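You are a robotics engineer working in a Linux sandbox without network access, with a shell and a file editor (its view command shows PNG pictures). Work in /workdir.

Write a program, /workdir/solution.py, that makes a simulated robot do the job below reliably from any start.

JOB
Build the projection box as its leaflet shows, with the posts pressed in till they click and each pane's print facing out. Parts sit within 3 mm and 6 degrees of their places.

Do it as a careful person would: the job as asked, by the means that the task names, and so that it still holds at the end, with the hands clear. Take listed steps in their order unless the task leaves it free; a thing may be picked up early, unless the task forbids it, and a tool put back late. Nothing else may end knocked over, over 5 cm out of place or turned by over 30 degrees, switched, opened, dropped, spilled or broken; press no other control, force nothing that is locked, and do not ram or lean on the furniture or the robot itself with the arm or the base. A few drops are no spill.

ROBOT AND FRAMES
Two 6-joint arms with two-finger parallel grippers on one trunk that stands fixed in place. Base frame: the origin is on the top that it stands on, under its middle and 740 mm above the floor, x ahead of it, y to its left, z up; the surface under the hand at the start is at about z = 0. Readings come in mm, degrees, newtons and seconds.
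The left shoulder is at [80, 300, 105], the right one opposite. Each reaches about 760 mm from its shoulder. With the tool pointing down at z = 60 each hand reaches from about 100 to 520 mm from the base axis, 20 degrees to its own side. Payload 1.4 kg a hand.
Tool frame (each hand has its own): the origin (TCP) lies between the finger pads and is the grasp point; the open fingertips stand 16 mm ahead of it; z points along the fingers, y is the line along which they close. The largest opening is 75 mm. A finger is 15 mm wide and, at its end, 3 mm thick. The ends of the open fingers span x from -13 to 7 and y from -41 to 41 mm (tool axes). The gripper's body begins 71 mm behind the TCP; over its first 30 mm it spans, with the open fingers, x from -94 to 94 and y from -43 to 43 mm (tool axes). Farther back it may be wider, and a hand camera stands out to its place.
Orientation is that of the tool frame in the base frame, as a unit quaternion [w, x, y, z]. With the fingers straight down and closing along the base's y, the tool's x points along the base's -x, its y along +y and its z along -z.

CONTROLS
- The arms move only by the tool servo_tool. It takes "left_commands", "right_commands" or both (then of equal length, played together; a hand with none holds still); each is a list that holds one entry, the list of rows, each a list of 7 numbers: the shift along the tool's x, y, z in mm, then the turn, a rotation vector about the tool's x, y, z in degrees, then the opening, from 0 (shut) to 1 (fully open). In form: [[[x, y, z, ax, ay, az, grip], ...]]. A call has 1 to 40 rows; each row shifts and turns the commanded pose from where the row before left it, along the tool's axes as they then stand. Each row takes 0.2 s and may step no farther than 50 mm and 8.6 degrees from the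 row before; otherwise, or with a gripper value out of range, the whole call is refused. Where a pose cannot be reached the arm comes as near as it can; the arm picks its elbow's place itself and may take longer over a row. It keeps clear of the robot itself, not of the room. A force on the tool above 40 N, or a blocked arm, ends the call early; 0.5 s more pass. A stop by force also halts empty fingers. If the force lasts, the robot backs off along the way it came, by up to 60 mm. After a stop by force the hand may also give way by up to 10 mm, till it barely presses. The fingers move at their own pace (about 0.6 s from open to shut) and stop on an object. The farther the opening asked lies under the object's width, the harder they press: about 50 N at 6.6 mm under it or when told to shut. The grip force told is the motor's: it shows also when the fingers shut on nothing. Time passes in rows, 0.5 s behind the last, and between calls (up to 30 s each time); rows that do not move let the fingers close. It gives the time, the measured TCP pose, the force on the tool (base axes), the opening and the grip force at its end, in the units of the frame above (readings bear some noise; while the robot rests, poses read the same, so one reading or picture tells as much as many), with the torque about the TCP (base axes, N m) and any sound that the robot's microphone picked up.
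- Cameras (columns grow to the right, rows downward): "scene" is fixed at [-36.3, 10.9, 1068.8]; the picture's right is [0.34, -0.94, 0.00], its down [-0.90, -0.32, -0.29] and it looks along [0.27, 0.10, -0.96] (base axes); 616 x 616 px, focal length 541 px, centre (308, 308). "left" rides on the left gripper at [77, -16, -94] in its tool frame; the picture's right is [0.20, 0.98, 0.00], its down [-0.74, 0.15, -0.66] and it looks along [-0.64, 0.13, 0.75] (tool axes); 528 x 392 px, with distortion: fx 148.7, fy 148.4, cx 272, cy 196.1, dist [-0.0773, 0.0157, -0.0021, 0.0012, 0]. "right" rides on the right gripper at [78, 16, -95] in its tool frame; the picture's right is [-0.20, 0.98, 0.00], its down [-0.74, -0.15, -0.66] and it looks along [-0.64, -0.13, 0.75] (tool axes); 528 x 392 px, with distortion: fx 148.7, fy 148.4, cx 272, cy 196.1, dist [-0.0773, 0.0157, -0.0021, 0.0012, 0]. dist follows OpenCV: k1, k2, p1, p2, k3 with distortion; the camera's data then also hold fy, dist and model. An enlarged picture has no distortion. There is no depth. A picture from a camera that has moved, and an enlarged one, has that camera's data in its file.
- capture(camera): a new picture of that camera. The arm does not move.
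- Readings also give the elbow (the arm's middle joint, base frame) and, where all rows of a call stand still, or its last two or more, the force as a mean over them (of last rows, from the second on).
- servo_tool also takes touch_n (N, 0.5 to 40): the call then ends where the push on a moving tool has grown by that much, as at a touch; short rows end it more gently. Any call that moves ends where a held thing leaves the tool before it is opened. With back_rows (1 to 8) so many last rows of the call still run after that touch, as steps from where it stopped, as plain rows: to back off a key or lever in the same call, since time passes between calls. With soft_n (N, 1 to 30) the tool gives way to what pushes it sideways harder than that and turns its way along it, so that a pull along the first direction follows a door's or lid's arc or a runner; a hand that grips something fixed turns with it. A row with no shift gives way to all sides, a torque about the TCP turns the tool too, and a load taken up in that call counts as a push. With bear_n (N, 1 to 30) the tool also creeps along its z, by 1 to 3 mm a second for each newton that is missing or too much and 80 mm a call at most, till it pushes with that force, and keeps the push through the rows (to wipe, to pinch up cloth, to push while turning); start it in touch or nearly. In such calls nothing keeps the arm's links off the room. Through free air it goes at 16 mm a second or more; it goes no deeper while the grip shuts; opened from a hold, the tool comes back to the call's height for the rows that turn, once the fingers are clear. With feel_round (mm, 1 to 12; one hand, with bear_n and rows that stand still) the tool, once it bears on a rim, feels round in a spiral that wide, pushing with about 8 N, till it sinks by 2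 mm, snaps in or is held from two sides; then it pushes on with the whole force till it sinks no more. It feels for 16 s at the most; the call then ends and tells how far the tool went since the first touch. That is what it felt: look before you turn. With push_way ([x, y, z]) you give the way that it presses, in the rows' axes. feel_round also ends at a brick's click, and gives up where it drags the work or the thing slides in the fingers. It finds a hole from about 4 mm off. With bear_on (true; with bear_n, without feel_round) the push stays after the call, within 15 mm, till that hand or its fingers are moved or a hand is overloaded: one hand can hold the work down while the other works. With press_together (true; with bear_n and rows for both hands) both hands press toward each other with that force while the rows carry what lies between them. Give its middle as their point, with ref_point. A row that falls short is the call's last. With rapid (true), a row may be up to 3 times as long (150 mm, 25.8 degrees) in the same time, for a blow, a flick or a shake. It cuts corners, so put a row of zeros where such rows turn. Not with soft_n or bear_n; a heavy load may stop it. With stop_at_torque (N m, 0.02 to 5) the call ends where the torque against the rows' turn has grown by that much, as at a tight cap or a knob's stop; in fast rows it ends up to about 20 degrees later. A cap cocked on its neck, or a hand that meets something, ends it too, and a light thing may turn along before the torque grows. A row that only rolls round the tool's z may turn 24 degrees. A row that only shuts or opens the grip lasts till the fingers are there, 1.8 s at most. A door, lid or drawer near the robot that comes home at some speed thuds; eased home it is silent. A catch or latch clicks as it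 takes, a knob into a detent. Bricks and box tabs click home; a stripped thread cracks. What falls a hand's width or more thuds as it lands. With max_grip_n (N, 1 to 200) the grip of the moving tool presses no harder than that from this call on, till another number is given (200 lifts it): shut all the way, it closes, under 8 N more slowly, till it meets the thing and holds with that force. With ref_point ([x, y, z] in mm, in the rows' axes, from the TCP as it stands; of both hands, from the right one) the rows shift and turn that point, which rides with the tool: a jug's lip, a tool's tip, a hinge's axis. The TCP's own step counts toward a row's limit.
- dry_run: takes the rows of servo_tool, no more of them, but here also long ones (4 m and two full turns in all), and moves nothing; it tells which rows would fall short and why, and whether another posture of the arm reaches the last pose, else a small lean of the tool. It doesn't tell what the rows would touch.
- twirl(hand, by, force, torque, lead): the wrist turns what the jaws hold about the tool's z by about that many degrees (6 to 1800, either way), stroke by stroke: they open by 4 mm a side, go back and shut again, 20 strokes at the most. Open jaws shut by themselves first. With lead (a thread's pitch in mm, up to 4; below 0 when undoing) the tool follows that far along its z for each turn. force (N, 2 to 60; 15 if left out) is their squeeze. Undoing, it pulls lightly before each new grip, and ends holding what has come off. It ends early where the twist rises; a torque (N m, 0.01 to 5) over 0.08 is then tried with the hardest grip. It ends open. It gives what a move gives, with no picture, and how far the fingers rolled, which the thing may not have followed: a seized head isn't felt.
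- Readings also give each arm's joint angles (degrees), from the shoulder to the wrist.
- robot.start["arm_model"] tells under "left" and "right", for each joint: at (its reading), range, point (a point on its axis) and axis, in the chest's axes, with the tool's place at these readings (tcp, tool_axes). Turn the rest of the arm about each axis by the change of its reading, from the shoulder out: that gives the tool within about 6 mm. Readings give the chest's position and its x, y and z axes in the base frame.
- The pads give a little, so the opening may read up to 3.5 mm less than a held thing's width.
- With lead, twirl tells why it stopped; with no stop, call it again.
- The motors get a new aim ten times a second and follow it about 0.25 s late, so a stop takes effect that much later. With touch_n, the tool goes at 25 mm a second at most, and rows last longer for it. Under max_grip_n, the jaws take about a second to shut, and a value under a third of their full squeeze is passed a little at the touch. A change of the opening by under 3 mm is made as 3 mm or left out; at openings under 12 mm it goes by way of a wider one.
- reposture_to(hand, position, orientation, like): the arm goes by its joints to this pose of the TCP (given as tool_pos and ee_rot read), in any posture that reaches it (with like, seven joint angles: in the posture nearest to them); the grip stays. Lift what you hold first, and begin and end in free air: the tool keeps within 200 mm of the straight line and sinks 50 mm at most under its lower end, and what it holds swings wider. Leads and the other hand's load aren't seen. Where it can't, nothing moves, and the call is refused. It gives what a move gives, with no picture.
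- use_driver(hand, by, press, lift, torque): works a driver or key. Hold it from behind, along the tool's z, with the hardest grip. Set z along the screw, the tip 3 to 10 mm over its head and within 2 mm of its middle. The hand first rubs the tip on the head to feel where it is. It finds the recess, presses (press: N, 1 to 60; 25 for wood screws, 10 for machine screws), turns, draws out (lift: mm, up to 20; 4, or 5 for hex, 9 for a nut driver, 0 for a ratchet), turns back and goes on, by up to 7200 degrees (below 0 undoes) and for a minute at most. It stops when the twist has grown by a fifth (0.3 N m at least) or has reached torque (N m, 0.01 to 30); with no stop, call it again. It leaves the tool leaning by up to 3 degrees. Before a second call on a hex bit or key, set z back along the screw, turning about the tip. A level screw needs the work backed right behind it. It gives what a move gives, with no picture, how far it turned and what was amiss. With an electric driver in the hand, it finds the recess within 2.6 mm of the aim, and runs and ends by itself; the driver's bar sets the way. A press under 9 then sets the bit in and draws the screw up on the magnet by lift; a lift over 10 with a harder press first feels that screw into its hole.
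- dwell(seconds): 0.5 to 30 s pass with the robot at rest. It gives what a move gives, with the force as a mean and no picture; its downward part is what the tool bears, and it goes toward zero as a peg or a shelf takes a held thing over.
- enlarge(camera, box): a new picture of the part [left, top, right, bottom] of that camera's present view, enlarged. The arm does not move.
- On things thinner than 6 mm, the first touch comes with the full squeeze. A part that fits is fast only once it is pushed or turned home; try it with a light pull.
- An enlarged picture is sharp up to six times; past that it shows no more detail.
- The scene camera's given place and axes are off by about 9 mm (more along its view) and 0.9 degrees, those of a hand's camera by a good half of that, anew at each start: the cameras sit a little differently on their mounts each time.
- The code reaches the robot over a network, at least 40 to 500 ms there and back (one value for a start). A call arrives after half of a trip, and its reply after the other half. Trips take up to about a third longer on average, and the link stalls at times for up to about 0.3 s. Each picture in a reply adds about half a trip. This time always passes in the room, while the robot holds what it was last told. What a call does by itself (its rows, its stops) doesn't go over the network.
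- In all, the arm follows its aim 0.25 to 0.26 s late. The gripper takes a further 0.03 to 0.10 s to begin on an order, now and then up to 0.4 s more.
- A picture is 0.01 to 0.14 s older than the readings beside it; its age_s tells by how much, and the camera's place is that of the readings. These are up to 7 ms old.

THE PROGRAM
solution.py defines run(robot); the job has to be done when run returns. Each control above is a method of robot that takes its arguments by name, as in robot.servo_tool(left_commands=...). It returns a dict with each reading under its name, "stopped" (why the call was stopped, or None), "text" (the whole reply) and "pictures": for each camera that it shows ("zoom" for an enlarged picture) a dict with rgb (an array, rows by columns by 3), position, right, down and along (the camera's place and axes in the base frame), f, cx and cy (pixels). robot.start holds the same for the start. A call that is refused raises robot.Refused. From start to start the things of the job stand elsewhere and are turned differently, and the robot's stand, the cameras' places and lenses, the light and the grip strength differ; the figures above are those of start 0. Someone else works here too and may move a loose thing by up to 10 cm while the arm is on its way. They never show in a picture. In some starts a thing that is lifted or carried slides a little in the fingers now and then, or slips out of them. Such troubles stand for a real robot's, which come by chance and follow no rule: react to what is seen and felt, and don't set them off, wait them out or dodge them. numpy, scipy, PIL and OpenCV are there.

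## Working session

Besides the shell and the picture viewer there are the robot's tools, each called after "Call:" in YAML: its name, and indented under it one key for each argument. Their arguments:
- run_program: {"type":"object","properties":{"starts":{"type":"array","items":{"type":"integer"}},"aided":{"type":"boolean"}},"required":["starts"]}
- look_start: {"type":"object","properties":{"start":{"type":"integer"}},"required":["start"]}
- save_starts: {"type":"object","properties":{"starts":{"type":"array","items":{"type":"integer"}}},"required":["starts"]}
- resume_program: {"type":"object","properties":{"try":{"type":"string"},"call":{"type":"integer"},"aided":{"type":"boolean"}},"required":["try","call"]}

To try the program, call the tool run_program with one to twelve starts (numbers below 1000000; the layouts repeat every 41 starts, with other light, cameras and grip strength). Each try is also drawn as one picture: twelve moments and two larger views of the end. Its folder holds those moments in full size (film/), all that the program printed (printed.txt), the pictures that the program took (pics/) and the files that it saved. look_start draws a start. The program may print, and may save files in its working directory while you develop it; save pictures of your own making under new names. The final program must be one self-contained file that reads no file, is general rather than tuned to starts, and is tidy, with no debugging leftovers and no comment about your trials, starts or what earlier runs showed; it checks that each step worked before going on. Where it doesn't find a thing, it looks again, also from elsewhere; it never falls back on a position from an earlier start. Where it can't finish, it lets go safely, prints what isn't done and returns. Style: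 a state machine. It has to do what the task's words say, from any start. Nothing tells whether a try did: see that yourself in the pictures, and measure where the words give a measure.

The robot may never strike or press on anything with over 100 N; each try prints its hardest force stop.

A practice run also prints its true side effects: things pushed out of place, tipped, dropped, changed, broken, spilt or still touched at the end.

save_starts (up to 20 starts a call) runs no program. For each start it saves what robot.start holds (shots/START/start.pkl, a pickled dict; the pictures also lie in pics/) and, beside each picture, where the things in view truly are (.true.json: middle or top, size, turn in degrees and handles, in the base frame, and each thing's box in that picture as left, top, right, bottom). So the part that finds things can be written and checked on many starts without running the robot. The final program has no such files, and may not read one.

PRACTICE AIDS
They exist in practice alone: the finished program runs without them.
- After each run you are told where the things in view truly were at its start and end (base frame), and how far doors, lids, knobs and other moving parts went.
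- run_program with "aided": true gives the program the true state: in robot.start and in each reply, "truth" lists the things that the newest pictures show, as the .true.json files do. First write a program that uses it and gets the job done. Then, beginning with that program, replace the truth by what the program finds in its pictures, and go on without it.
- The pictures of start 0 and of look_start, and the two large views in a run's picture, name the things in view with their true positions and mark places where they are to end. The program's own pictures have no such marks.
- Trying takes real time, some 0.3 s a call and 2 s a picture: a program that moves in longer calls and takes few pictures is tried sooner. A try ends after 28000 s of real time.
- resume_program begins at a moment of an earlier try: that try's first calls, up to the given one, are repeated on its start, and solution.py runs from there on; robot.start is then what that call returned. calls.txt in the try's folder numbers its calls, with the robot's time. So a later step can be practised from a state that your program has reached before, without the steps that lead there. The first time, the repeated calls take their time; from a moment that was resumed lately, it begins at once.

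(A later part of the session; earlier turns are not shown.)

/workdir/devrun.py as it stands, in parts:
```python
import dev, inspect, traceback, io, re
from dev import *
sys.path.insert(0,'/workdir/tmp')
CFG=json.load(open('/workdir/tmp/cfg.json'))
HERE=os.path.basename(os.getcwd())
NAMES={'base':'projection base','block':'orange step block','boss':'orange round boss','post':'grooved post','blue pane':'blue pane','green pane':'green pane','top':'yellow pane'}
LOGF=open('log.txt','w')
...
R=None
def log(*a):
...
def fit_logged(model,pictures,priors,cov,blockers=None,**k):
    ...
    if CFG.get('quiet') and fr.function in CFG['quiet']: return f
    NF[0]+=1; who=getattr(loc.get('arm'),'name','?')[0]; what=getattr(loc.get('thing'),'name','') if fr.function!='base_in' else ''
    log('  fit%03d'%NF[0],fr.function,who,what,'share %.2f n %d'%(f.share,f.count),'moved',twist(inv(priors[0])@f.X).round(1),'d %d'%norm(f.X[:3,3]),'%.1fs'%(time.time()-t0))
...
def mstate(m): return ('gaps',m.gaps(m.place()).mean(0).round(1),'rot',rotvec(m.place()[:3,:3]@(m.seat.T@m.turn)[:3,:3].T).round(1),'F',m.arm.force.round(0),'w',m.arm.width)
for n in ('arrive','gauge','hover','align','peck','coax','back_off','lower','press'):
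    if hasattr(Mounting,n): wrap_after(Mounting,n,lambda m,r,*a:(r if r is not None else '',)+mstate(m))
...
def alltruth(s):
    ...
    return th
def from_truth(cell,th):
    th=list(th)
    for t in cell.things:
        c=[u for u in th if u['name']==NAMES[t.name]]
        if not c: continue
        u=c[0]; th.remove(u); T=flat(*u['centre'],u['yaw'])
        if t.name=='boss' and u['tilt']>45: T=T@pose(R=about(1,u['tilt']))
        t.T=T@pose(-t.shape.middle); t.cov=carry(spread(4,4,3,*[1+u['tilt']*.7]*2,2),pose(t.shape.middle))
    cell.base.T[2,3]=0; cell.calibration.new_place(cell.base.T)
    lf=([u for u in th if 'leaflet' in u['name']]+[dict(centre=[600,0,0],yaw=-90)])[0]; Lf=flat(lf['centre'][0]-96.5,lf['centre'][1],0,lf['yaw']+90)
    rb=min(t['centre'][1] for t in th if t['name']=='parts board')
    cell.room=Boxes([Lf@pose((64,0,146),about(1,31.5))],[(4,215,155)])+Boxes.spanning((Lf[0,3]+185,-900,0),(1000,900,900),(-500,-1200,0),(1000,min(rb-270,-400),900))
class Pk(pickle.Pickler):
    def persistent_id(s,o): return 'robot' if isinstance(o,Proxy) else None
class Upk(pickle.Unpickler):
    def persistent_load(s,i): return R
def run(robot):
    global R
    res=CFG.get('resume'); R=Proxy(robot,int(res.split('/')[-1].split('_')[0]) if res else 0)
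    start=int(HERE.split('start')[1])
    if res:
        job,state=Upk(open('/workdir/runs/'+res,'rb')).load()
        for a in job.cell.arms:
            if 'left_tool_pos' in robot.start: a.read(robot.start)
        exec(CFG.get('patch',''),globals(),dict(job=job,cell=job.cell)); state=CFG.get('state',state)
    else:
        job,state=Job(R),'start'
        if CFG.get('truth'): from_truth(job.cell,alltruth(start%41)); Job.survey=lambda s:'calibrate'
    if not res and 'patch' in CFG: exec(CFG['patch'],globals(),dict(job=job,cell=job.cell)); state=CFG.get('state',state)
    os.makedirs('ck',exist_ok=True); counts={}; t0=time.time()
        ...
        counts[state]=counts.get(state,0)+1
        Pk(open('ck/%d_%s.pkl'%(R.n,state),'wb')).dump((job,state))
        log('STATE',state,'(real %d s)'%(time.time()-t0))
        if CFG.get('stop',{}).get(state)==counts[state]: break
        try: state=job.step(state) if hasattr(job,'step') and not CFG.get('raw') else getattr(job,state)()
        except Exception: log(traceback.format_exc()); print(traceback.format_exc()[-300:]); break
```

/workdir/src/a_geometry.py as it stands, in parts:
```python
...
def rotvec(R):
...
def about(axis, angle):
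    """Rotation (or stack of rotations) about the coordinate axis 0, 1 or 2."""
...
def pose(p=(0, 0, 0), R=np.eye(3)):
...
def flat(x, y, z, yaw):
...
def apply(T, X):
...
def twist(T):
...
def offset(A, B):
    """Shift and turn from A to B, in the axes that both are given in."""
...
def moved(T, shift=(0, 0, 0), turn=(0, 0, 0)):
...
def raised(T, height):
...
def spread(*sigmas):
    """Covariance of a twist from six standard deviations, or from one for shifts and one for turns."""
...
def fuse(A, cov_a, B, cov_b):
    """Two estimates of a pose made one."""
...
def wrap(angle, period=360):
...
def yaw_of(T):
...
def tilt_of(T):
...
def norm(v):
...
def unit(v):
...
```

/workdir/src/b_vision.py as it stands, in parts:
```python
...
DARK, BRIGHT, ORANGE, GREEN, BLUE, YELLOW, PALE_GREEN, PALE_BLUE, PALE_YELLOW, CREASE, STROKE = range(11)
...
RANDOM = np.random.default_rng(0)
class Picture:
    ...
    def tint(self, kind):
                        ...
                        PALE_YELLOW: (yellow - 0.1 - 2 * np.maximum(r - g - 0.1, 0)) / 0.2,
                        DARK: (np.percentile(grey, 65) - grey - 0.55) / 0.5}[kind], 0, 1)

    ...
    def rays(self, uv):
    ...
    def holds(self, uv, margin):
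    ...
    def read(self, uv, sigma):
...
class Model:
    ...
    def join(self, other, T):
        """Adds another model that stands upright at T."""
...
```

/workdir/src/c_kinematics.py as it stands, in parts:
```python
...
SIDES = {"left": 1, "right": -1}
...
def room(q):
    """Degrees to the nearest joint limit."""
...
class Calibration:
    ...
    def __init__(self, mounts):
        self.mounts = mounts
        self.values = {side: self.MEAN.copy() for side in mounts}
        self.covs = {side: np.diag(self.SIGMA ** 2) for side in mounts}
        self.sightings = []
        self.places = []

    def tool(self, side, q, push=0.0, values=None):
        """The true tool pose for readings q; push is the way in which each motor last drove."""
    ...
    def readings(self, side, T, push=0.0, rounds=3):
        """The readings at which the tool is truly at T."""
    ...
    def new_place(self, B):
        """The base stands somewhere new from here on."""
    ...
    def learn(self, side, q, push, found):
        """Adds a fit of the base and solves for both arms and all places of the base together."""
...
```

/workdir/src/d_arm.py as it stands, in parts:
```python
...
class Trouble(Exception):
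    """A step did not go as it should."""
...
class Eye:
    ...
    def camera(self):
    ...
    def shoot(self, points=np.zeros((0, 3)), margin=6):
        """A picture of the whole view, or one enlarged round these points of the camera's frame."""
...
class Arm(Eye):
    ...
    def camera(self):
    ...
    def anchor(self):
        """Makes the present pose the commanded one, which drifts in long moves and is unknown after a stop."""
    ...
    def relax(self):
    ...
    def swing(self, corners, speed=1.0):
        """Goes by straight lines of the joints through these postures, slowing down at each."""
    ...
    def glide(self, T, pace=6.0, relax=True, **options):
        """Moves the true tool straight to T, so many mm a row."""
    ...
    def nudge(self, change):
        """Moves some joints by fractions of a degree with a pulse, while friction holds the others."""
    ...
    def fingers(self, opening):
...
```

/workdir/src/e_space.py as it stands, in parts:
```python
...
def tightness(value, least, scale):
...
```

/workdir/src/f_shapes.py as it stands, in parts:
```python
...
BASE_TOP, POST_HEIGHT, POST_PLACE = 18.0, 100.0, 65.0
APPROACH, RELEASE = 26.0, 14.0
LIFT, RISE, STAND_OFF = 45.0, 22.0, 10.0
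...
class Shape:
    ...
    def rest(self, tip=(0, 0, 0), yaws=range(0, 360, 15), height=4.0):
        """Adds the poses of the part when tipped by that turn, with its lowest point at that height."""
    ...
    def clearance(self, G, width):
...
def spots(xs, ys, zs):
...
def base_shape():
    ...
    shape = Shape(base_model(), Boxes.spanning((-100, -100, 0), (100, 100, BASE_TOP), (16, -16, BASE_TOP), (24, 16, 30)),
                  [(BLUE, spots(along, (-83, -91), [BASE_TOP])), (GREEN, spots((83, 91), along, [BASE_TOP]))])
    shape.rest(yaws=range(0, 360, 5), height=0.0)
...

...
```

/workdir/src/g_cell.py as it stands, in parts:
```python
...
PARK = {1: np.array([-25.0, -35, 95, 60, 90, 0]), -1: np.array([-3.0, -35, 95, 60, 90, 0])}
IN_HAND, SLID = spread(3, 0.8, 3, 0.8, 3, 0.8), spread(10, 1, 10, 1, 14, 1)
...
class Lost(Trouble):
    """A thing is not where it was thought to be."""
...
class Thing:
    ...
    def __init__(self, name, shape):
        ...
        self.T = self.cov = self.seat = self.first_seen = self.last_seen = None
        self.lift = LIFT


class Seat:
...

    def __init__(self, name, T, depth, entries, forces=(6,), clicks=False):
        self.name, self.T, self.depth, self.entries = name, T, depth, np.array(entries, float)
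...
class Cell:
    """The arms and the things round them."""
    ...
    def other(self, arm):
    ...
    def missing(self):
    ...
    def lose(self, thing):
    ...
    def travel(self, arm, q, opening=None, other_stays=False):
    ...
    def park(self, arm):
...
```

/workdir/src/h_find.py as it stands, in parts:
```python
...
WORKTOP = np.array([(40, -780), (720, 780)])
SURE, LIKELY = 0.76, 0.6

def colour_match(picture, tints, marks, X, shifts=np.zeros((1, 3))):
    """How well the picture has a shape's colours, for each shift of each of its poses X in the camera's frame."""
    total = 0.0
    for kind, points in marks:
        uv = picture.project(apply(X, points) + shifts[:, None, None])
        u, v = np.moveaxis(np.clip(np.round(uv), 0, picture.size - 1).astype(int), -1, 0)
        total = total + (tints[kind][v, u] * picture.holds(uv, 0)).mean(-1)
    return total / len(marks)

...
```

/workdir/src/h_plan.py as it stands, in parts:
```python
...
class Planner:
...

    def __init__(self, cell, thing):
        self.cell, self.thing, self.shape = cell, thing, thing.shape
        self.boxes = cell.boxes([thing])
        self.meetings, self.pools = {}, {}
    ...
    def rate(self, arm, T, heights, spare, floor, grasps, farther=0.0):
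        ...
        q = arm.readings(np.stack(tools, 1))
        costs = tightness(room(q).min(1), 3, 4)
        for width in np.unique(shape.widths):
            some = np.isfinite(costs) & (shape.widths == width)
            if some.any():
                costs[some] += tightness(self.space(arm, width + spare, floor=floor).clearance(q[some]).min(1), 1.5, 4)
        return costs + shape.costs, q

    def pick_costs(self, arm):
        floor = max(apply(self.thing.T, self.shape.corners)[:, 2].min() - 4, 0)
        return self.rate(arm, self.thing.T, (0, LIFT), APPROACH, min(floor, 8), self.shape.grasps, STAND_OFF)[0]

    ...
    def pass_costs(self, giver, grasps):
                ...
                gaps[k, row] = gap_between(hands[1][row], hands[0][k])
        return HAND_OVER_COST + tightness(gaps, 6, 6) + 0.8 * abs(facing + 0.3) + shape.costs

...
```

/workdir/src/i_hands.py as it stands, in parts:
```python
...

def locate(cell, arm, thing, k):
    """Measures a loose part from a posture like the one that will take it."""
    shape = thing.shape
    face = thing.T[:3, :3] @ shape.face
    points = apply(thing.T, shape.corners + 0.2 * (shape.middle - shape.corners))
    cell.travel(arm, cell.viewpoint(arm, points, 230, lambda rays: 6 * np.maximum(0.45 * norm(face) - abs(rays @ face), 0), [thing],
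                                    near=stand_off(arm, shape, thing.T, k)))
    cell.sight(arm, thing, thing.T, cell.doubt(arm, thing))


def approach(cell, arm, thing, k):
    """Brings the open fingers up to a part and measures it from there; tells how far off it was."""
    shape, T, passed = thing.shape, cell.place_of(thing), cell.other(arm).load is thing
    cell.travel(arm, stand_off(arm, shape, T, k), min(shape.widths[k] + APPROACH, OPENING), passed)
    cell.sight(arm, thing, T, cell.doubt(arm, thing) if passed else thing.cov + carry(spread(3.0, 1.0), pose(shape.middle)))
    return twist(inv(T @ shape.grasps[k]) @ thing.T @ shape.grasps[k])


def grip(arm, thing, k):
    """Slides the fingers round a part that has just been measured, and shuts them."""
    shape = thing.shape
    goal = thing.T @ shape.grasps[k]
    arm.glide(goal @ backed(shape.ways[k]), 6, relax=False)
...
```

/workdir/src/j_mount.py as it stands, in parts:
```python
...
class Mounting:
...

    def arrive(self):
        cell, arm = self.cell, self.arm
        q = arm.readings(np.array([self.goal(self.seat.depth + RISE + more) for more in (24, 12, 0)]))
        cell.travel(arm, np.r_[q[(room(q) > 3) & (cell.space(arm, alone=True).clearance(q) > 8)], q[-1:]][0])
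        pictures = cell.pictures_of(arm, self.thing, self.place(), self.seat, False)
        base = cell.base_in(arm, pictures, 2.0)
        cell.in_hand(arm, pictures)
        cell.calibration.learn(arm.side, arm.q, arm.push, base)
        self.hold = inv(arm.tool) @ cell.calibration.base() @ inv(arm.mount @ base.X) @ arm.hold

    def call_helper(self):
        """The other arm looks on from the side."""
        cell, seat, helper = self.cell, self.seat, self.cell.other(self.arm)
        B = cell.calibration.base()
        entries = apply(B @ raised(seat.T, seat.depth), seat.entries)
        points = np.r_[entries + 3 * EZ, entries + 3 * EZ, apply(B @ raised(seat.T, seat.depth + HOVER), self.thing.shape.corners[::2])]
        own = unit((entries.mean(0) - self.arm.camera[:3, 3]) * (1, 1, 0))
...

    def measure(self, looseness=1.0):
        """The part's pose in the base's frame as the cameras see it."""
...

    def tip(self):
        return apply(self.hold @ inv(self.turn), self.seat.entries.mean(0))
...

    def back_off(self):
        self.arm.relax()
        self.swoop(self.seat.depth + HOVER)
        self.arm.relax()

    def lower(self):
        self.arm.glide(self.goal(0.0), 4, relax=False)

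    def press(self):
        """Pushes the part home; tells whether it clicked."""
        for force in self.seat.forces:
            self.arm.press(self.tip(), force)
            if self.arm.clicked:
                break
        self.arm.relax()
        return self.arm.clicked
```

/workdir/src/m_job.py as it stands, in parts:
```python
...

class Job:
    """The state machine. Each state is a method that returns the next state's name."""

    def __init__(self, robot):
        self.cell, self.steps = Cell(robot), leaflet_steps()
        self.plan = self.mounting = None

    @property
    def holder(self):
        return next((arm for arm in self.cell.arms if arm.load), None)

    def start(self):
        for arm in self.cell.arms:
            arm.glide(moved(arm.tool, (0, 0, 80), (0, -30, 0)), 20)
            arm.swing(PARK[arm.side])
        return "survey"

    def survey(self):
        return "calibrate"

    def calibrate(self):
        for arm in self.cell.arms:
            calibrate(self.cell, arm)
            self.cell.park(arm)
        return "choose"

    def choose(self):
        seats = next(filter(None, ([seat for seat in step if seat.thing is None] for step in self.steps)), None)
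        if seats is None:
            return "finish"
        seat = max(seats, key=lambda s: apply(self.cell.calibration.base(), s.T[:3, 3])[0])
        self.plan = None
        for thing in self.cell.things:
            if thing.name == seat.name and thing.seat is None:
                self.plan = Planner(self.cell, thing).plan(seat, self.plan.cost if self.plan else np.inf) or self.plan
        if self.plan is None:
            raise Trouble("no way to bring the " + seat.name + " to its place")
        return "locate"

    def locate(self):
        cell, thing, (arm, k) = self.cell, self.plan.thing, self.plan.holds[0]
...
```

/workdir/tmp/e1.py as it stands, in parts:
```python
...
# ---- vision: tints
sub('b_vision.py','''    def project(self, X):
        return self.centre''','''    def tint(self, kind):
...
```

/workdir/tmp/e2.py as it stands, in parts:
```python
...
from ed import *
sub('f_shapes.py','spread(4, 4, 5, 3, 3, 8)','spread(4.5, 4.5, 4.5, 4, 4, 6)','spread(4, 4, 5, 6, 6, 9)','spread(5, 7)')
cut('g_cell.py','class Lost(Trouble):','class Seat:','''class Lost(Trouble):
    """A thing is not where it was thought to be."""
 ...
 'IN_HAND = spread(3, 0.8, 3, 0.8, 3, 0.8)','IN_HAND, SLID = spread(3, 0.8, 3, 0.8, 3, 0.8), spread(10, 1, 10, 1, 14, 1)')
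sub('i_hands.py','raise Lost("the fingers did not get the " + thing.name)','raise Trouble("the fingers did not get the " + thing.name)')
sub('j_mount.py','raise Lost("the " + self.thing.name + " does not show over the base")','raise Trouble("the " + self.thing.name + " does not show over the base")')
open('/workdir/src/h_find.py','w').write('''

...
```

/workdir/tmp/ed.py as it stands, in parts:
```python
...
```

View /workdir/tmp/v.png

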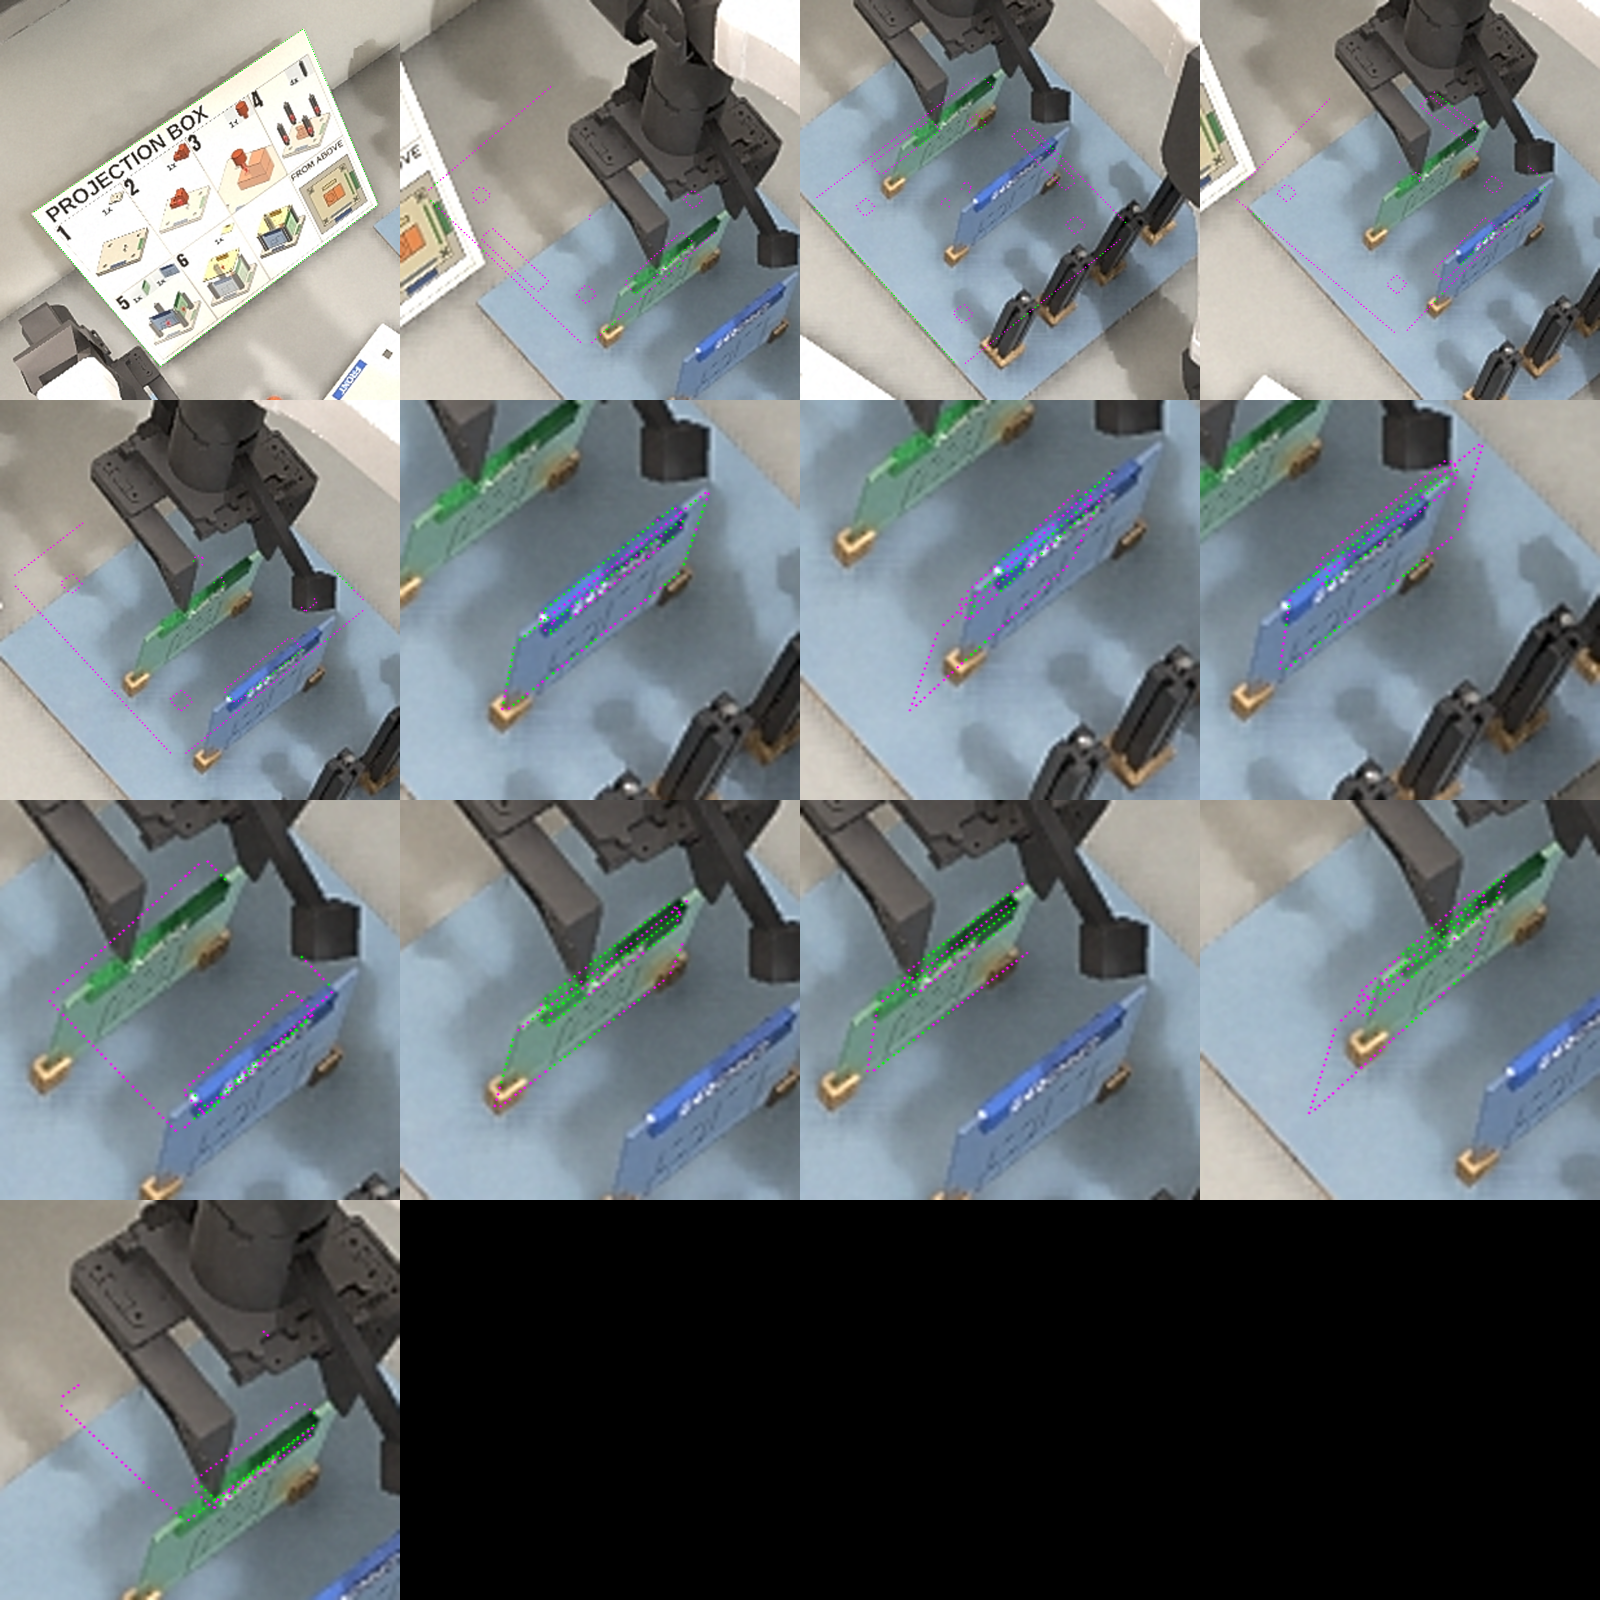

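```bash
cd /workdir && cat > tmp/e3.py <<'E'
import sys; sys.path.insert(0,'/workdir/tmp')
from ed import *
sub('b_vision.py','''                        DARK: (np.percentile(grey, 65) - grey - 0.55) / 0.5}[kind], 0, 1)''',
'''                        DARK: (np.percentile(grey, 65) - grey - 0.55) / 0.5,
                        BRIGHT: (grey - np.median(grey) + 0.1 - 2 * np.maximum(b - r - 0.1, 0)) / 0.3}[kind], 0, 1)''')
sub('f_shapes.py','''(GREEN, spots((83, 91), along, [BASE_TOP]))])''','''(GREEN, spots((83, 91), along, [BASE_TOP])),
                   (BRIGHT, spots((-45, -88, 45), (-45, 45, 88), [BASE_TOP]))])''')
sub('h_find.py','''    total = 0.0
''','''    total = 1.0
''','''        total = total + (tints[kind][v, u] * picture.holds(uv, 0)).mean(-1)
    return total / len(marks)''','''        total = total * ((tints[kind][v, u] * picture.holds(uv, 0)).mean(-1) + 0.1)
    return total ** (1 / len(marks)) - 0.1''','SURE, LIKELY = 0.76, 0.6','''SURE, LIKELY = 0.76, 0.55
AREAS = [(300, 420), (300, -380), (300, 0), (150, 550), (470, 480), (150, 170), (470, 120), (150, -170), (450, -200), (200, -580)]''')
open('/workdir/src/h_find.py','a').write('''

def search_for(cell, things):
    """Looks for things from where the cameras are, then round where they were last, then all over the worktop."""
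    def still():
        return [thing for thing in things if thing.T is None]

    for eye in [cell.scene] + cell.arms:
        if still():
            look_for(cell, eye, still())
    hints = [thing.last_seen[:2, 3] for thing in things if thing.last_seen is not None]
    earlier = []
    for x, y in hints + hints + AREAS:
        if not still():
            return
        arm = cell.arms[bool(y < 0)]
        arm = cell.other(arm) if arm.load else arm
        points = np.array(spots((x - 70, x + 70), (y - 70, y + 70), [20]))
        try:
            cell.park(cell.other(arm))
            cell.travel(arm, cell.viewpoint(arm, points, 380, lambda rays: 4 * np.maximum(rays[:, 2] + 0.75, 0)
                                            + sum(3 * np.exp(-12 * norm(rays - ray) ** 2) for ray in earlier[-2:])))
        except Trouble:
            continue
        earlier.append(unit(points.mean(0) - arm.camera[:3, 3]))
        look_for(cell, arm, still())
        if still():
            look_for(cell, cell.scene, still())


def tie_scene(cell):
    """Brings what the fixed camera has found into the frame of the calibrated arms. Tells whether the base stood still meanwhile."""
    found = spot(cell, cell.scene, cell.scene.shoot(), cell.base)
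    if found is None:
        return True
    B = cell.scene.camera @ found.X
    if norm(offset(cell.base.T, B)[[0, 1, 5]]) > 5:
        return False
    shift = cell.calibration.base() @ inv(flat(B[0, 3], B[1, 3], 0, yaw_of(B)))
    cell.scene.mounted = shift @ cell.scene.mounted
    for thing in cell.things:
        thing.T = None if thing.T is None else shift @ thing.T
    return True
''')
sub('c_kinematics.py','''        self.mounts = mounts
        self.values = {side: self.MEAN.copy() for side in mounts}
        self.covs = {side: np.diag(self.SIGMA ** 2) for side in mounts}
''','''        self.mounts = mounts
        self.forget()

    def forget(self):
        self.values = {side: self.MEAN.copy() for side in self.mounts}
        self.covs = {side: np.diag(self.SIGMA ** 2) for side in self.mounts}
''')
# ---- hands
cut('i_hands.py','def locate(','def approach(','''def locate(cell, arm, thing, k):
    """Measures a loose part from a posture like the one that will take it; a doubtful fit is set against all other ways to rest."""
    shape = thing.shape
    face = thing.T[:3, :3] @ shape.face
    points = apply(thing.T, shape.corners + 0.2 * (shape.middle - shape.corners))

    def dislike(rays):
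        return 6 * np.maximum(0.45 * norm(face) - abs(rays @ face), 0) + 6 * np.maximum(-rays[:, 2] - 0.85, 0)

    cell.travel(arm, cell.viewpoint(arm, points, 230, dislike, [thing], near=stand_off(arm, shape, thing.T, k)))
    try:
        score = cell.sight(arm, thing, thing.T, cell.doubt(arm, thing)).score
    except Lost:
        score = 0.0
    found = spot(cell, arm, arm.shoot(), thing) if score < 0.85 else None
    if found and found.score > score + 0.06:
        thing.T, thing.cov = arm.camera @ found.X, found.error()
    elif not score:
        raise Lost(thing)


''')
open('/workdir/src/i_hands.py','a').write('''

def withdraw(cell, arm):
    """Takes a hand that is close to something straight out: an empty one back along its fingers, a loaded one upward."""
    space = cell.space(arm)
    if space.clearance(arm.q) > 8:
        return
    ways = np.arange(10, 141, 10.0)[:, None]
    back = -arm.tool[:3, 2]
    directions = [EZ, unit(2 * EZ + back), back] if arm.load else [back, unit(EZ + back), EZ]
    options = []
    for n, direction in enumerate(directions):
        q = arm.readings(moved(arm.tool, ways * direction))
        gaps = np.where(np.minimum.accumulate(room(q)) > 1, space.clearance(q), -999)
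        worth = np.minimum(gaps, 15) + 2 * np.minimum.accumulate(gaps) - 0.02 * ways[:, 0] - 4 * n
        options.append((worth.max(), ways[worth.argmax()] * direction))
    worth, shift = max(options, key=lambda option: option[0])
    if worth > -500:
        arm.glide(moved(arm.tool, shift), 5)


def put_down(cell, arm):
    """Lays the held part on a free spot of the worktop, as low as it can lie."""
    thing, rests = arm.load, np.concatenate(arm.load.shape.rests)
    T = moved(rests[RANDOM.integers(len(rests), size=3000)], RANDOM.uniform((220, -350, 0), (450, 350, 0), (3000, 3)))
    q = arm.readings(np.stack([T, raised(T, LIFT)], 1) @ inv(arm.hold))
    T, q = T[room(q).min(1) > 5], q[room(q).min(1) > 5]
    space = cell.space(arm, OPENING, alone=True)
    space.floor = -15.0
    costs = tightness(space.clearance(q).min(1), 6, 8) + apply(T, thing.shape.middle[None])[:, 0, 2] / 15 + abs(T[:, 1, 3]) / 300
    if not np.isfinite(costs).any():
        raise Trouble("no place to put the " + thing.name + " down")
    cell.travel(arm, q[costs.argmin(), 1])
    arm.glide(raised(T[costs.argmin()], -4) @ inv(arm.hold), 3)
    let_go(arm)
    thing.cov, thing.lift = carry(spread(6, 6), pose(thing.shape.middle)), LIFT
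''')
# ---- planner
sub('h_plan.py','''    def __init__(self, cell, thing):
        self.cell, self.thing, self.shape = cell, thing, thing.shape
''','''    def __init__(self, cell, thing, daring=0.0):
        self.cell, self.thing, self.shape, self.daring = cell, thing, thing.shape, daring
''','''        costs = tightness(room(q).min(1), 3, 4)
''','''        costs = tightness(room(q).min(1), 3 - 2 * self.daring, 4)
''','''.clearance(q[some]).min(1), 1.5, 4)
        return costs + shape.costs, q''','''.clearance(q[some]).min(1), 1.5 - 3 * self.daring, 4)
        return costs + shape.costs + self.thing.grudges[arm.side], q''','(0, LIFT), APPROACH,','(0, self.thing.lift), APPROACH * (1 - 0.4 * self.daring),',
'''abs(facing + 0.3) + shape.costs''','''abs(facing + 0.3) + shape.costs + self.thing.grudges[-giver.side]''')
sub('g_cell.py','''        self.lift = LIFT

''','''        self.lift, self.grudges = LIFT, {side: np.zeros(len(shape.grasps)) for side in SIDES.values()}

    def shun(self, arm, k):
        """Makes a grasp that gave trouble, and those like it, dearer."""
        apart = twist(inv(self.shape.grasps[k]) @ self.shape.grasps)
        self.grudges[arm.side] += 1.5 * np.exp(-(norm(apart[:, :3]) / 25) ** 2 - (norm(apart[:, 3:]) / 25) ** 2)

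''')
# ---- mounting
cut('j_mount.py','    def arrive(self):','    def call_helper(','''    def arrive(self):
        """Brings the part over its seat; tells whether it still sits in the fingers as it did."""
        cell, arm, before = self.cell, self.arm, self.arm.hold
        q = arm.readings(np.array([self.goal(self.seat.depth + RISE + more) for more in (24, 12, 0)]))
        cell.travel(arm, np.r_[q[(room(q) > 3) & (cell.space(arm, alone=True).clearance(q) > 8)], q[-1:]][0])
        pictures = cell.pictures_of(arm, self.thing, self.place(), self.seat, False)
        base = cell.base_in(arm, pictures, 2.0)
        cell.in_hand(arm, pictures)
        shift = twist(inv(cell.calibration.base()) @ arm.camera @ base.X)
        if norm(shift[:2]) > 12 or abs(shift[5]) > 3:
            cell.calibration.new_place(arm.camera @ base.X)
        cell.calibration.learn(arm.side, arm.q, arm.push, base)
        self.hold = inv(arm.tool) @ cell.calibration.base() @ inv(arm.mount @ base.X) @ arm.hold
        return abs(twist(arm.hold @ inv(before))).max() < 5

''')
cut('j_mount.py','    def measure(self','    def tip(self):','''    def measure(self, Z, cov):
        """The part's pose in the base's frame as the cameras see it; it is expected at Z."""
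        results = []
        for eye in filter(None, (self.arm, self.helper)):
            try:
                results.append(self.cell.over_base(eye, self.thing, Z, cov, self.seat))
            except Lost:
                continue
        results = [r for r in results if r is not None]
        if not results:
            raise Lost(self.thing)
        return fuse(*results[0], *results[1])[0] if len(results) == 2 else results[0][0]

    def gauge(self, looseness=1.0):
        cov = carry(IN_HAND * looseness ** 2 + spread(1.2, 0.3), inv(self.hold))
        self.hold = inv(self.arm.tool) @ self.cell.calibration.base() @ self.measure(self.place(), cov)

    def hover(self):
        self.arm.glide(self.goal(self.seat.depth + HOVER + 4), 3)
        self.arm.anchor()

    def landing(self, q):
        """Where the entry points would come down if the shoulder alone turned, how the part would be turned, and its height now."""
        Z = self.place(np.stack([q, q + np.eye(6)[1]], -2))
        gaps = self.gaps(Z)
        fall = gaps[..., 1, :, :] - gaps[..., 0, :, :]
        height = gaps[..., 0, :, 2].mean(-1) - self.seat.depth
        way = (height + 0.6) / -fall[..., 2].mean(-1)
        down = gaps[..., 0, :, :] + way[..., None, None] * fall - self.aside
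        turns = rotvec((Z @ inv(self.seat.T @ self.turn)).reshape(-1, 4, 4)[:, :3, :3]).reshape(Z.shape[:-2] + (3,))
        return down[..., :2], turns[..., 0, :] + way[..., None] * (turns[..., 1, :] - turns[..., 0, :]), height

    def errors(self, q):
        down, turn, height = self.landing(q)
        return np.column_stack([down.reshape(len(q), -1) / len(self.seat.entries) ** 0.5, 0.25 * turn, 0.15 * (height - HOVER)])

    def lined_up(self, tolerance):
        down, turn, height = self.landing(self.arm.q)
        return norm(down).max() < tolerance and norm(turn) < 2 + tolerance and 2 < height < HOVER + 4

    def align(self, tolerance):
        """Nudges the joints that serve best until the part would come down within the tolerance."""
        arm = self.arm
        for n in range(14):
            if self.lined_up(tolerance + 0.04 * max(n - 5, 0)):
                return True
            errors = self.errors(arm.q + np.r_[np.zeros((1, 6)), 0.1 * np.eye(6)])
            E, options = (errors[1:] - errors[0]).T / 0.1, []
            for used in itertools.product((0, 1), repeat=6):
                A = E * used
                change = -np.linalg.solve(A.T @ A + 0.08 * np.eye(6), A.T @ errors[0])
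                doubt = NUDGE_DOUBT * used + 0.15 * abs(change)
                options.append((norm(errors[0] + E @ change) ** 2 + 0.5 * ((E * doubt) ** 2).sum() + 0.08 * change @ change, change))
            change = min(options[1:], key=lambda option: option[0])[1]
            arm.nudge(np.where(abs(change) > 0.01, change / max(abs(change).max() / 1.5, 1), 0))
        return False

''')
cut('j_mount.py','    def back_off(self):',None,'''    def back_off(self):
        """Lifts the part off after a miss. Once misses repeat, the aim wanders round the measured place."""
        self.arm.relax()
        if self.entered():
            self.hover()
        else:
            self.swoop(self.seat.depth + HOVER)
            self.arm.anchor()
        self.misses += 1
        self.aside = (self.misses > 1) * about(2, 137 * self.misses) @ EX

    def lower(self):
        self.arm.clicked = False
        self.arm.glide(self.goal(0.0), 4, relax=False)

    def press(self):
        """Pushes the part home; tells whether it got there."""
        for force in self.seat.forces:
            self.arm.press(self.tip(), force)
            if self.arm.clicked or (not self.seat.clicks and self.heights.mean() < 1.0):
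                break
        self.arm.relax()
        return self.arm.clicked if self.seat.clicks else self.heights.mean() < 4.5

    def inspect(self):
        """Measures the part that has been let go; tells whether it sits in its seat."""
        goal = self.seat.T @ self.turn
        self.thing.cov = carry(spread(1.5, 1.5, 3, 2, 2, 2), pose(self.seat.entries.mean(0)))
        Z = self.measure(goal, self.thing.cov)
        self.thing.T, self.thing.lift = self.cell.calibration.base() @ Z, self.seat.depth + RISE
        error = twist(inv(goal @ pose(self.thing.shape.middle)) @ Z @ pose(self.thing.shape.middle))
        return norm(error[:3]) < 2.4 and norm(error[3:5 + (len(self.thing.shape.turns) < 12)]) < 4.5
''')
sub('g_cell.py','forces=(6,)','forces=(6, 12)')
cut('m_job.py','class Job:',None,'''class Job:
    """The state machine. Each state is a method that returns the next state's name."""

    SETBACKS, VISITS = 10, 150

    def __init__(self, robot):
        self.cell, self.steps = Cell(robot), leaflet_steps()
        self.plan = self.mounting = self.trouble = self.attempt = None
        self.calibrated, self.setbacks, self.visits = False, 0, 0

    def step(self, state):
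        """Runs a state. Trouble leads to recovery, and too much of it with one part to giving up."""
        self.visits += 1
        try:
            following = getattr(self, state)()
        except Exception as trouble:
            print("Setback in the state '%s': %s" % (state, trouble))
            self.trouble, following = trouble, "recover"
            self.setbacks += 1
        if state in ("give_up", "finish"):
            return {"give_up": "finish", "finish": None}[state]
        return following if self.setbacks <= self.SETBACKS and self.visits <= self.VISITS else "give_up"

    @property
    def holder(self):
        return next((arm for arm in self.cell.arms if arm.load), None)

    def open_seats(self):
        return [[seat for seat in step if seat.thing is None] for step in self.steps]

    def make_plan(self, things, seat):
        for daring in (0.0, 1.0):
            plan = None
            for thing in things:
                plan = Planner(self.cell, thing, daring).plan(seat, plan.cost if plan else np.inf) or plan
            if plan:
                return plan
        raise Trouble("no way to bring the " + seat.name + " to its place")

    # ------------------------------------------------------------------------- getting to know the place

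    def start(self):
        for arm in self.cell.arms:
            arm.glide(moved(arm.tool, (0, 0, 80), (0, -30, 0)), 20)
            arm.swing(PARK[arm.side])
        look_for(self.cell, self.cell.scene, self.cell.missing())
        return "search"

    def search(self):
        cell = self.cell
        wanted = [thing for thing in cell.missing() if self.calibrated or thing is cell.base]
        search_for(cell, wanted)
        for thing in wanted:
            if thing.T is None and thing is not cell.leaflet:
                raise Trouble("the " + thing.name + " cannot be found")
        return "calibrate" if not self.calibrated else "carry" if self.holder else "choose"

    def calibrate(self):
        cell = self.cell
        for arm in cell.arms:
            sightings = calibrate(cell, arm)
            cell.park(arm)
            if sightings < 4:
                raise Lost(cell.base)
        if not tie_scene(cell):
            cell.lose(cell.base)
            cell.calibration.forget()
            raise Lost(cell.base)
        self.calibrated = True
        return "search"

    # ------------------------------------------------------------------------- bringing a part

    def choose(self):
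        cell, seats = self.cell, next(filter(None, self.open_seats()), None)
        if seats is None:
            return "finish"
        seat = max(seats, key=lambda s: apply(cell.calibration.base(), s.T[:3, 3])[0])
        self.plan = self.make_plan([thing for thing in cell.things if thing.name == seat.name and thing.seat is None], seat)
        return "locate"

    def locate(self):
        cell, thing, (arm, k) = self.cell, self.plan.thing, self.plan.holds[0]
        cell.park(cell.other(arm))
        self.attempt = thing, arm, k
        locate(cell, arm, thing, k)
        self.plan = self.make_plan([thing], self.plan.seat)
        return "pick"

    def pick(self):
        cell, thing, (arm, k) = self.cell, self.plan.thing, self.plan.holds[0]
        cell.park(cell.other(arm))
        self.attempt = thing, arm, k
        if abs(approach(cell, arm, thing, k)).max() > 14:
            self.plan = self.make_plan([thing], self.plan.seat)
            return "pick"
        grip(arm, thing, k)
        arm.glide(raised(arm.tool, thing.lift), 5)
        cell.in_hand(arm)
        return "carry"

    def carry(self):
        try:
            self.plan = self.make_plan([self.plan.thing], self.plan.seat)
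        except Trouble:
            put_down(self.cell, self.holder)
            raise
        return "pass_on" if self.plan.meetings else "present"

    def pass_on(self):
        self.attempt = self.plan.thing, *self.plan.holds[1]
        hand_over(self.cell, self.holder, self.plan.holds[1][1], self.plan.meetings[0])
        return "carry"

    # ------------------------------------------------------------------------- mounting it

    def present(self):
        self.attempt = self.plan.thing, *self.plan.holds[0]
        self.mounting = Mounting(self.cell, self.holder, self.plan.seat, self.plan.turn)
        if not self.mounting.arrive():
            return "carry"
        self.mounting.call_helper()
        self.mounting.hover()
        return "align"

    def align(self):
        mounting = self.mounting
        for n in range(6):
            mounting.gauge(2.0 if mounting.misses and not n else 1.0)
            confirmed = mounting.lined_up(1.5) and (n > 0 or mounting.misses > 0)
            if not mounting.align(0.5 if confirmed else 0.8):
                mounting.hover()
            elif confirmed:
                return "insert"
        raise Trouble("the " + mounting.thing.name + " cannot be lined up")

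    def insert(self):
        if not (self.mounting.peck() or self.mounting.coax()):
            return "back_off"
        self.mounting.lower()
        return "press"

    def press(self):
        return "release" if self.mounting.press() else "back_off"

    def back_off(self):
        self.mounting.back_off()
        if self.mounting.misses > 4:
            raise Trouble("the " + self.mounting.thing.name + " does not go in")
        return "align"

    def release(self):
        mounting = self.mounting
        let_go(mounting.arm)
        if not (mounting.seat.clicks or mounting.inspect() or mounting.inspect()):
            raise Trouble("the " + mounting.thing.name + " does not sit in its place")
        mounting.thing.seat, mounting.seat.thing = mounting.seat.T @ mounting.turn, mounting.thing
        self.attempt, self.setbacks, self.visits = None, 0, 0
        return "choose"

    # ------------------------------------------------------------------------- trouble and the end

    def check_hands(self):
        """Finds out what the hands still hold, and takes them out of tight places."""
        cell = self.cell
        reply = cell.robot.dwell(seconds=1.5)
        for arm in cell.arms:
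            arm.read(reply)
            if arm.load and arm.width < SHUT:
                cell.lose(arm.load)
            elif not arm.load and SHUT < arm.width and arm.opening < arm.width:
                arm.fingers(min(arm.width + RELEASE, OPENING))
        for arm in sorted(cell.arms, key=lambda a: a.load is not None):
            withdraw(cell, arm)

    def recover(self):
        cell, trouble = self.cell, self.trouble
        if self.attempt:
            self.attempt[0].shun(*self.attempt[1:])
            self.attempt = None
        self.check_hands()
        if self.holder:
            cell.in_hand(self.holder)
        if isinstance(trouble, Lost) and not any(arm.load is trouble.thing for arm in cell.arms):
            cell.lose(trouble.thing)
        return "search"

    def give_up(self):
        self.check_hands()
        if self.holder:
            put_down(self.cell, self.holder)

    def finish(self):
        undone = [seat.name for step in self.open_seats() for seat in step]
        print("Not mounted: " + ", ".join(undone) + "." if undone else "The projection box is built.")
        for arm in self.cell.arms:
            self.cell.park(arm)


def run(robot):
    job, state = Job(robot), "start"
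    while state:
        state = job.step(state)
''')
E
python tmp/e3.py && python tmp/findtest.py 0 4 7
```

```text
 0  lea:1.00 bas:0.99 blo:-- bos:0.79 top:-- blu:-- gre:0.59 pos:0.83 pos:-- pos:-- pos:-- 22s
 4  lea:0.99 bas:0.96 blo:-- bos:0.76 top:0.89 blu:-- gre:-- pos:0.74 pos:0.82 pos:0.72 pos:-- 51s
 7  lea:0.98 bas:0.98 blo:0.76!(18,-5,111) bos:0.88 top:0.70 blu:-- gre:-- pos:0.76 pos:0.73 pos:0.61 pos:-- 50s
```

```bash
cd /workdir && cat > tmp/e4.py <<'E'
import sys; sys.path.insert(0,'/workdir/tmp')
from ed import *
f='/workdir/devrun.py'
cut(f,'def from_truth(','class Pk(','''def from_truth(cell,th):
    th=list(th)
    for t in cell.things:
        c=[u for u in th if u['name']==NAMES[t.name]]
        if not c: continue
        u=c[0]; th.remove(u); T=flat(*u['centre'],u['yaw'])
        if t.name=='boss' and u['tilt']>45: T=T@pose(R=about(1,u['tilt']))
        t.T=T@pose(-t.shape.middle); t.cov=carry(spread(4,4,3,*[1+u['tilt']*.7]*2,2),pose(t.shape.middle))
        if t.name=='leaflet': t.T=flat(u['centre'][0]-90,u['centre'][1],0,u['yaw']+90)
        t.first_seen=t.T
    cell.base.T[2,3]=0; cell.calibration.new_place(cell.base.T)
def versus(t,T,th):
    c=[u for u in th if u['name']==NAMES[t.name]]
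    if not c: return '??'
    m=apply(T,t.shape.middle); u=min(c,key=lambda u:norm(m-u['centre'])); per={'post':90,'boss':1}.get(t.name,360)
    dy=wrap(yaw_of(T)-u['yaw']-(90 if t.name=='leaflet' else 0),per); dt=tilt_of(T)-u['tilt']; d=m-u['centre']
    return '(%d %d %d, %d %d)'%(*d,dy,dt)+('BAD' if norm(d[:2])>45 or abs(dy)>12 or abs(dt)>20 else '')
_spot=dev.spot
def spot_logged(cell,eye,picture,thing):
    f=_spot(cell,eye,picture,thing)
    log(' spot',eye.name,thing.name,f and '%.2f %s'%(f.score,versus(thing,eye.camera@f.X,TH[0]))); return f
dev.spot=spot_logged; TH=[[]]
_nudge=Arm.nudge
def nudge_logged(a,c):
    q=a.q; _nudge(a,c); log('    nudge',c.round(2),(a.q-q).round(2))
Arm.nudge=nudge_logged
def dev_print(*a): log('PRINT',*a); print(R.n,*a)
dev.print=dev_print
''')
sub(f,"'top':'yellow pane'}","'top':'yellow pane','leaflet':'projection box leaflet'}",
"        if CFG.get('truth'): from_truth(job.cell,alltruth(start%41)); Job.survey=lambda s:'calibrate'\n","        if CFG.get('truth'): from_truth(job.cell,alltruth(start%41))\n",
"    start=int(HERE.split('start')[1])\n","    start=int(HERE.split('start')[1]); TH[0]=alltruth(start%41)\n",
"'lower','press'):","'lower','press','inspect'):",
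"        try: state=job.step(state) if hasattr(job,'step') and not CFG.get('raw') else getattr(job,state)()\n","        before=job.trouble\n        try:\n            state=job.step(state)\n            if job.trouble is not before: log('TROUBLE',' < '.join('%s:%d'%(x.name,x.lineno) for x in traceback.extract_tb(job.trouble.__traceback__)[::-1]),type(job.trouble).__name__); job.trouble=job.trouble.with_traceback(None)\n            if job.setbacks>=CFG.get('setbacks',99): break\n",
"getattr(loc.get('arm'),'name','?')[0]","getattr(loc.get('arm') or loc.get('eye'),'name','?')[0]",
"        Pk(open('ck/%d_%s.pkl'%(R.n,state),'wb')).dump((job,state))\n","        tr,job.trouble=job.trouble,None; Pk(open('ck/%d_%s.pkl'%(R.n,state),'wb')).dump((job,state)); job.trouble=tr\n")
sub('/workdir/tmp/plantest.py',"from dev import *\n","from dev import *\n")
E
python tmp/e4.py && echo '{"dump":1,"stop":{"choose":1},"setbacks":3}' > tmp/cfg.json && cat solution.py && python -c "import ast;ast.parse(open('devrun.py').read())"; df -h /workdir | tail -1; du -sh runs
```

```text
import sys; sys.path.insert(0,'/workdir')
from devrun import run
/dev/vda        252G  3.2G   78G   4% /
1.5G	runs
```

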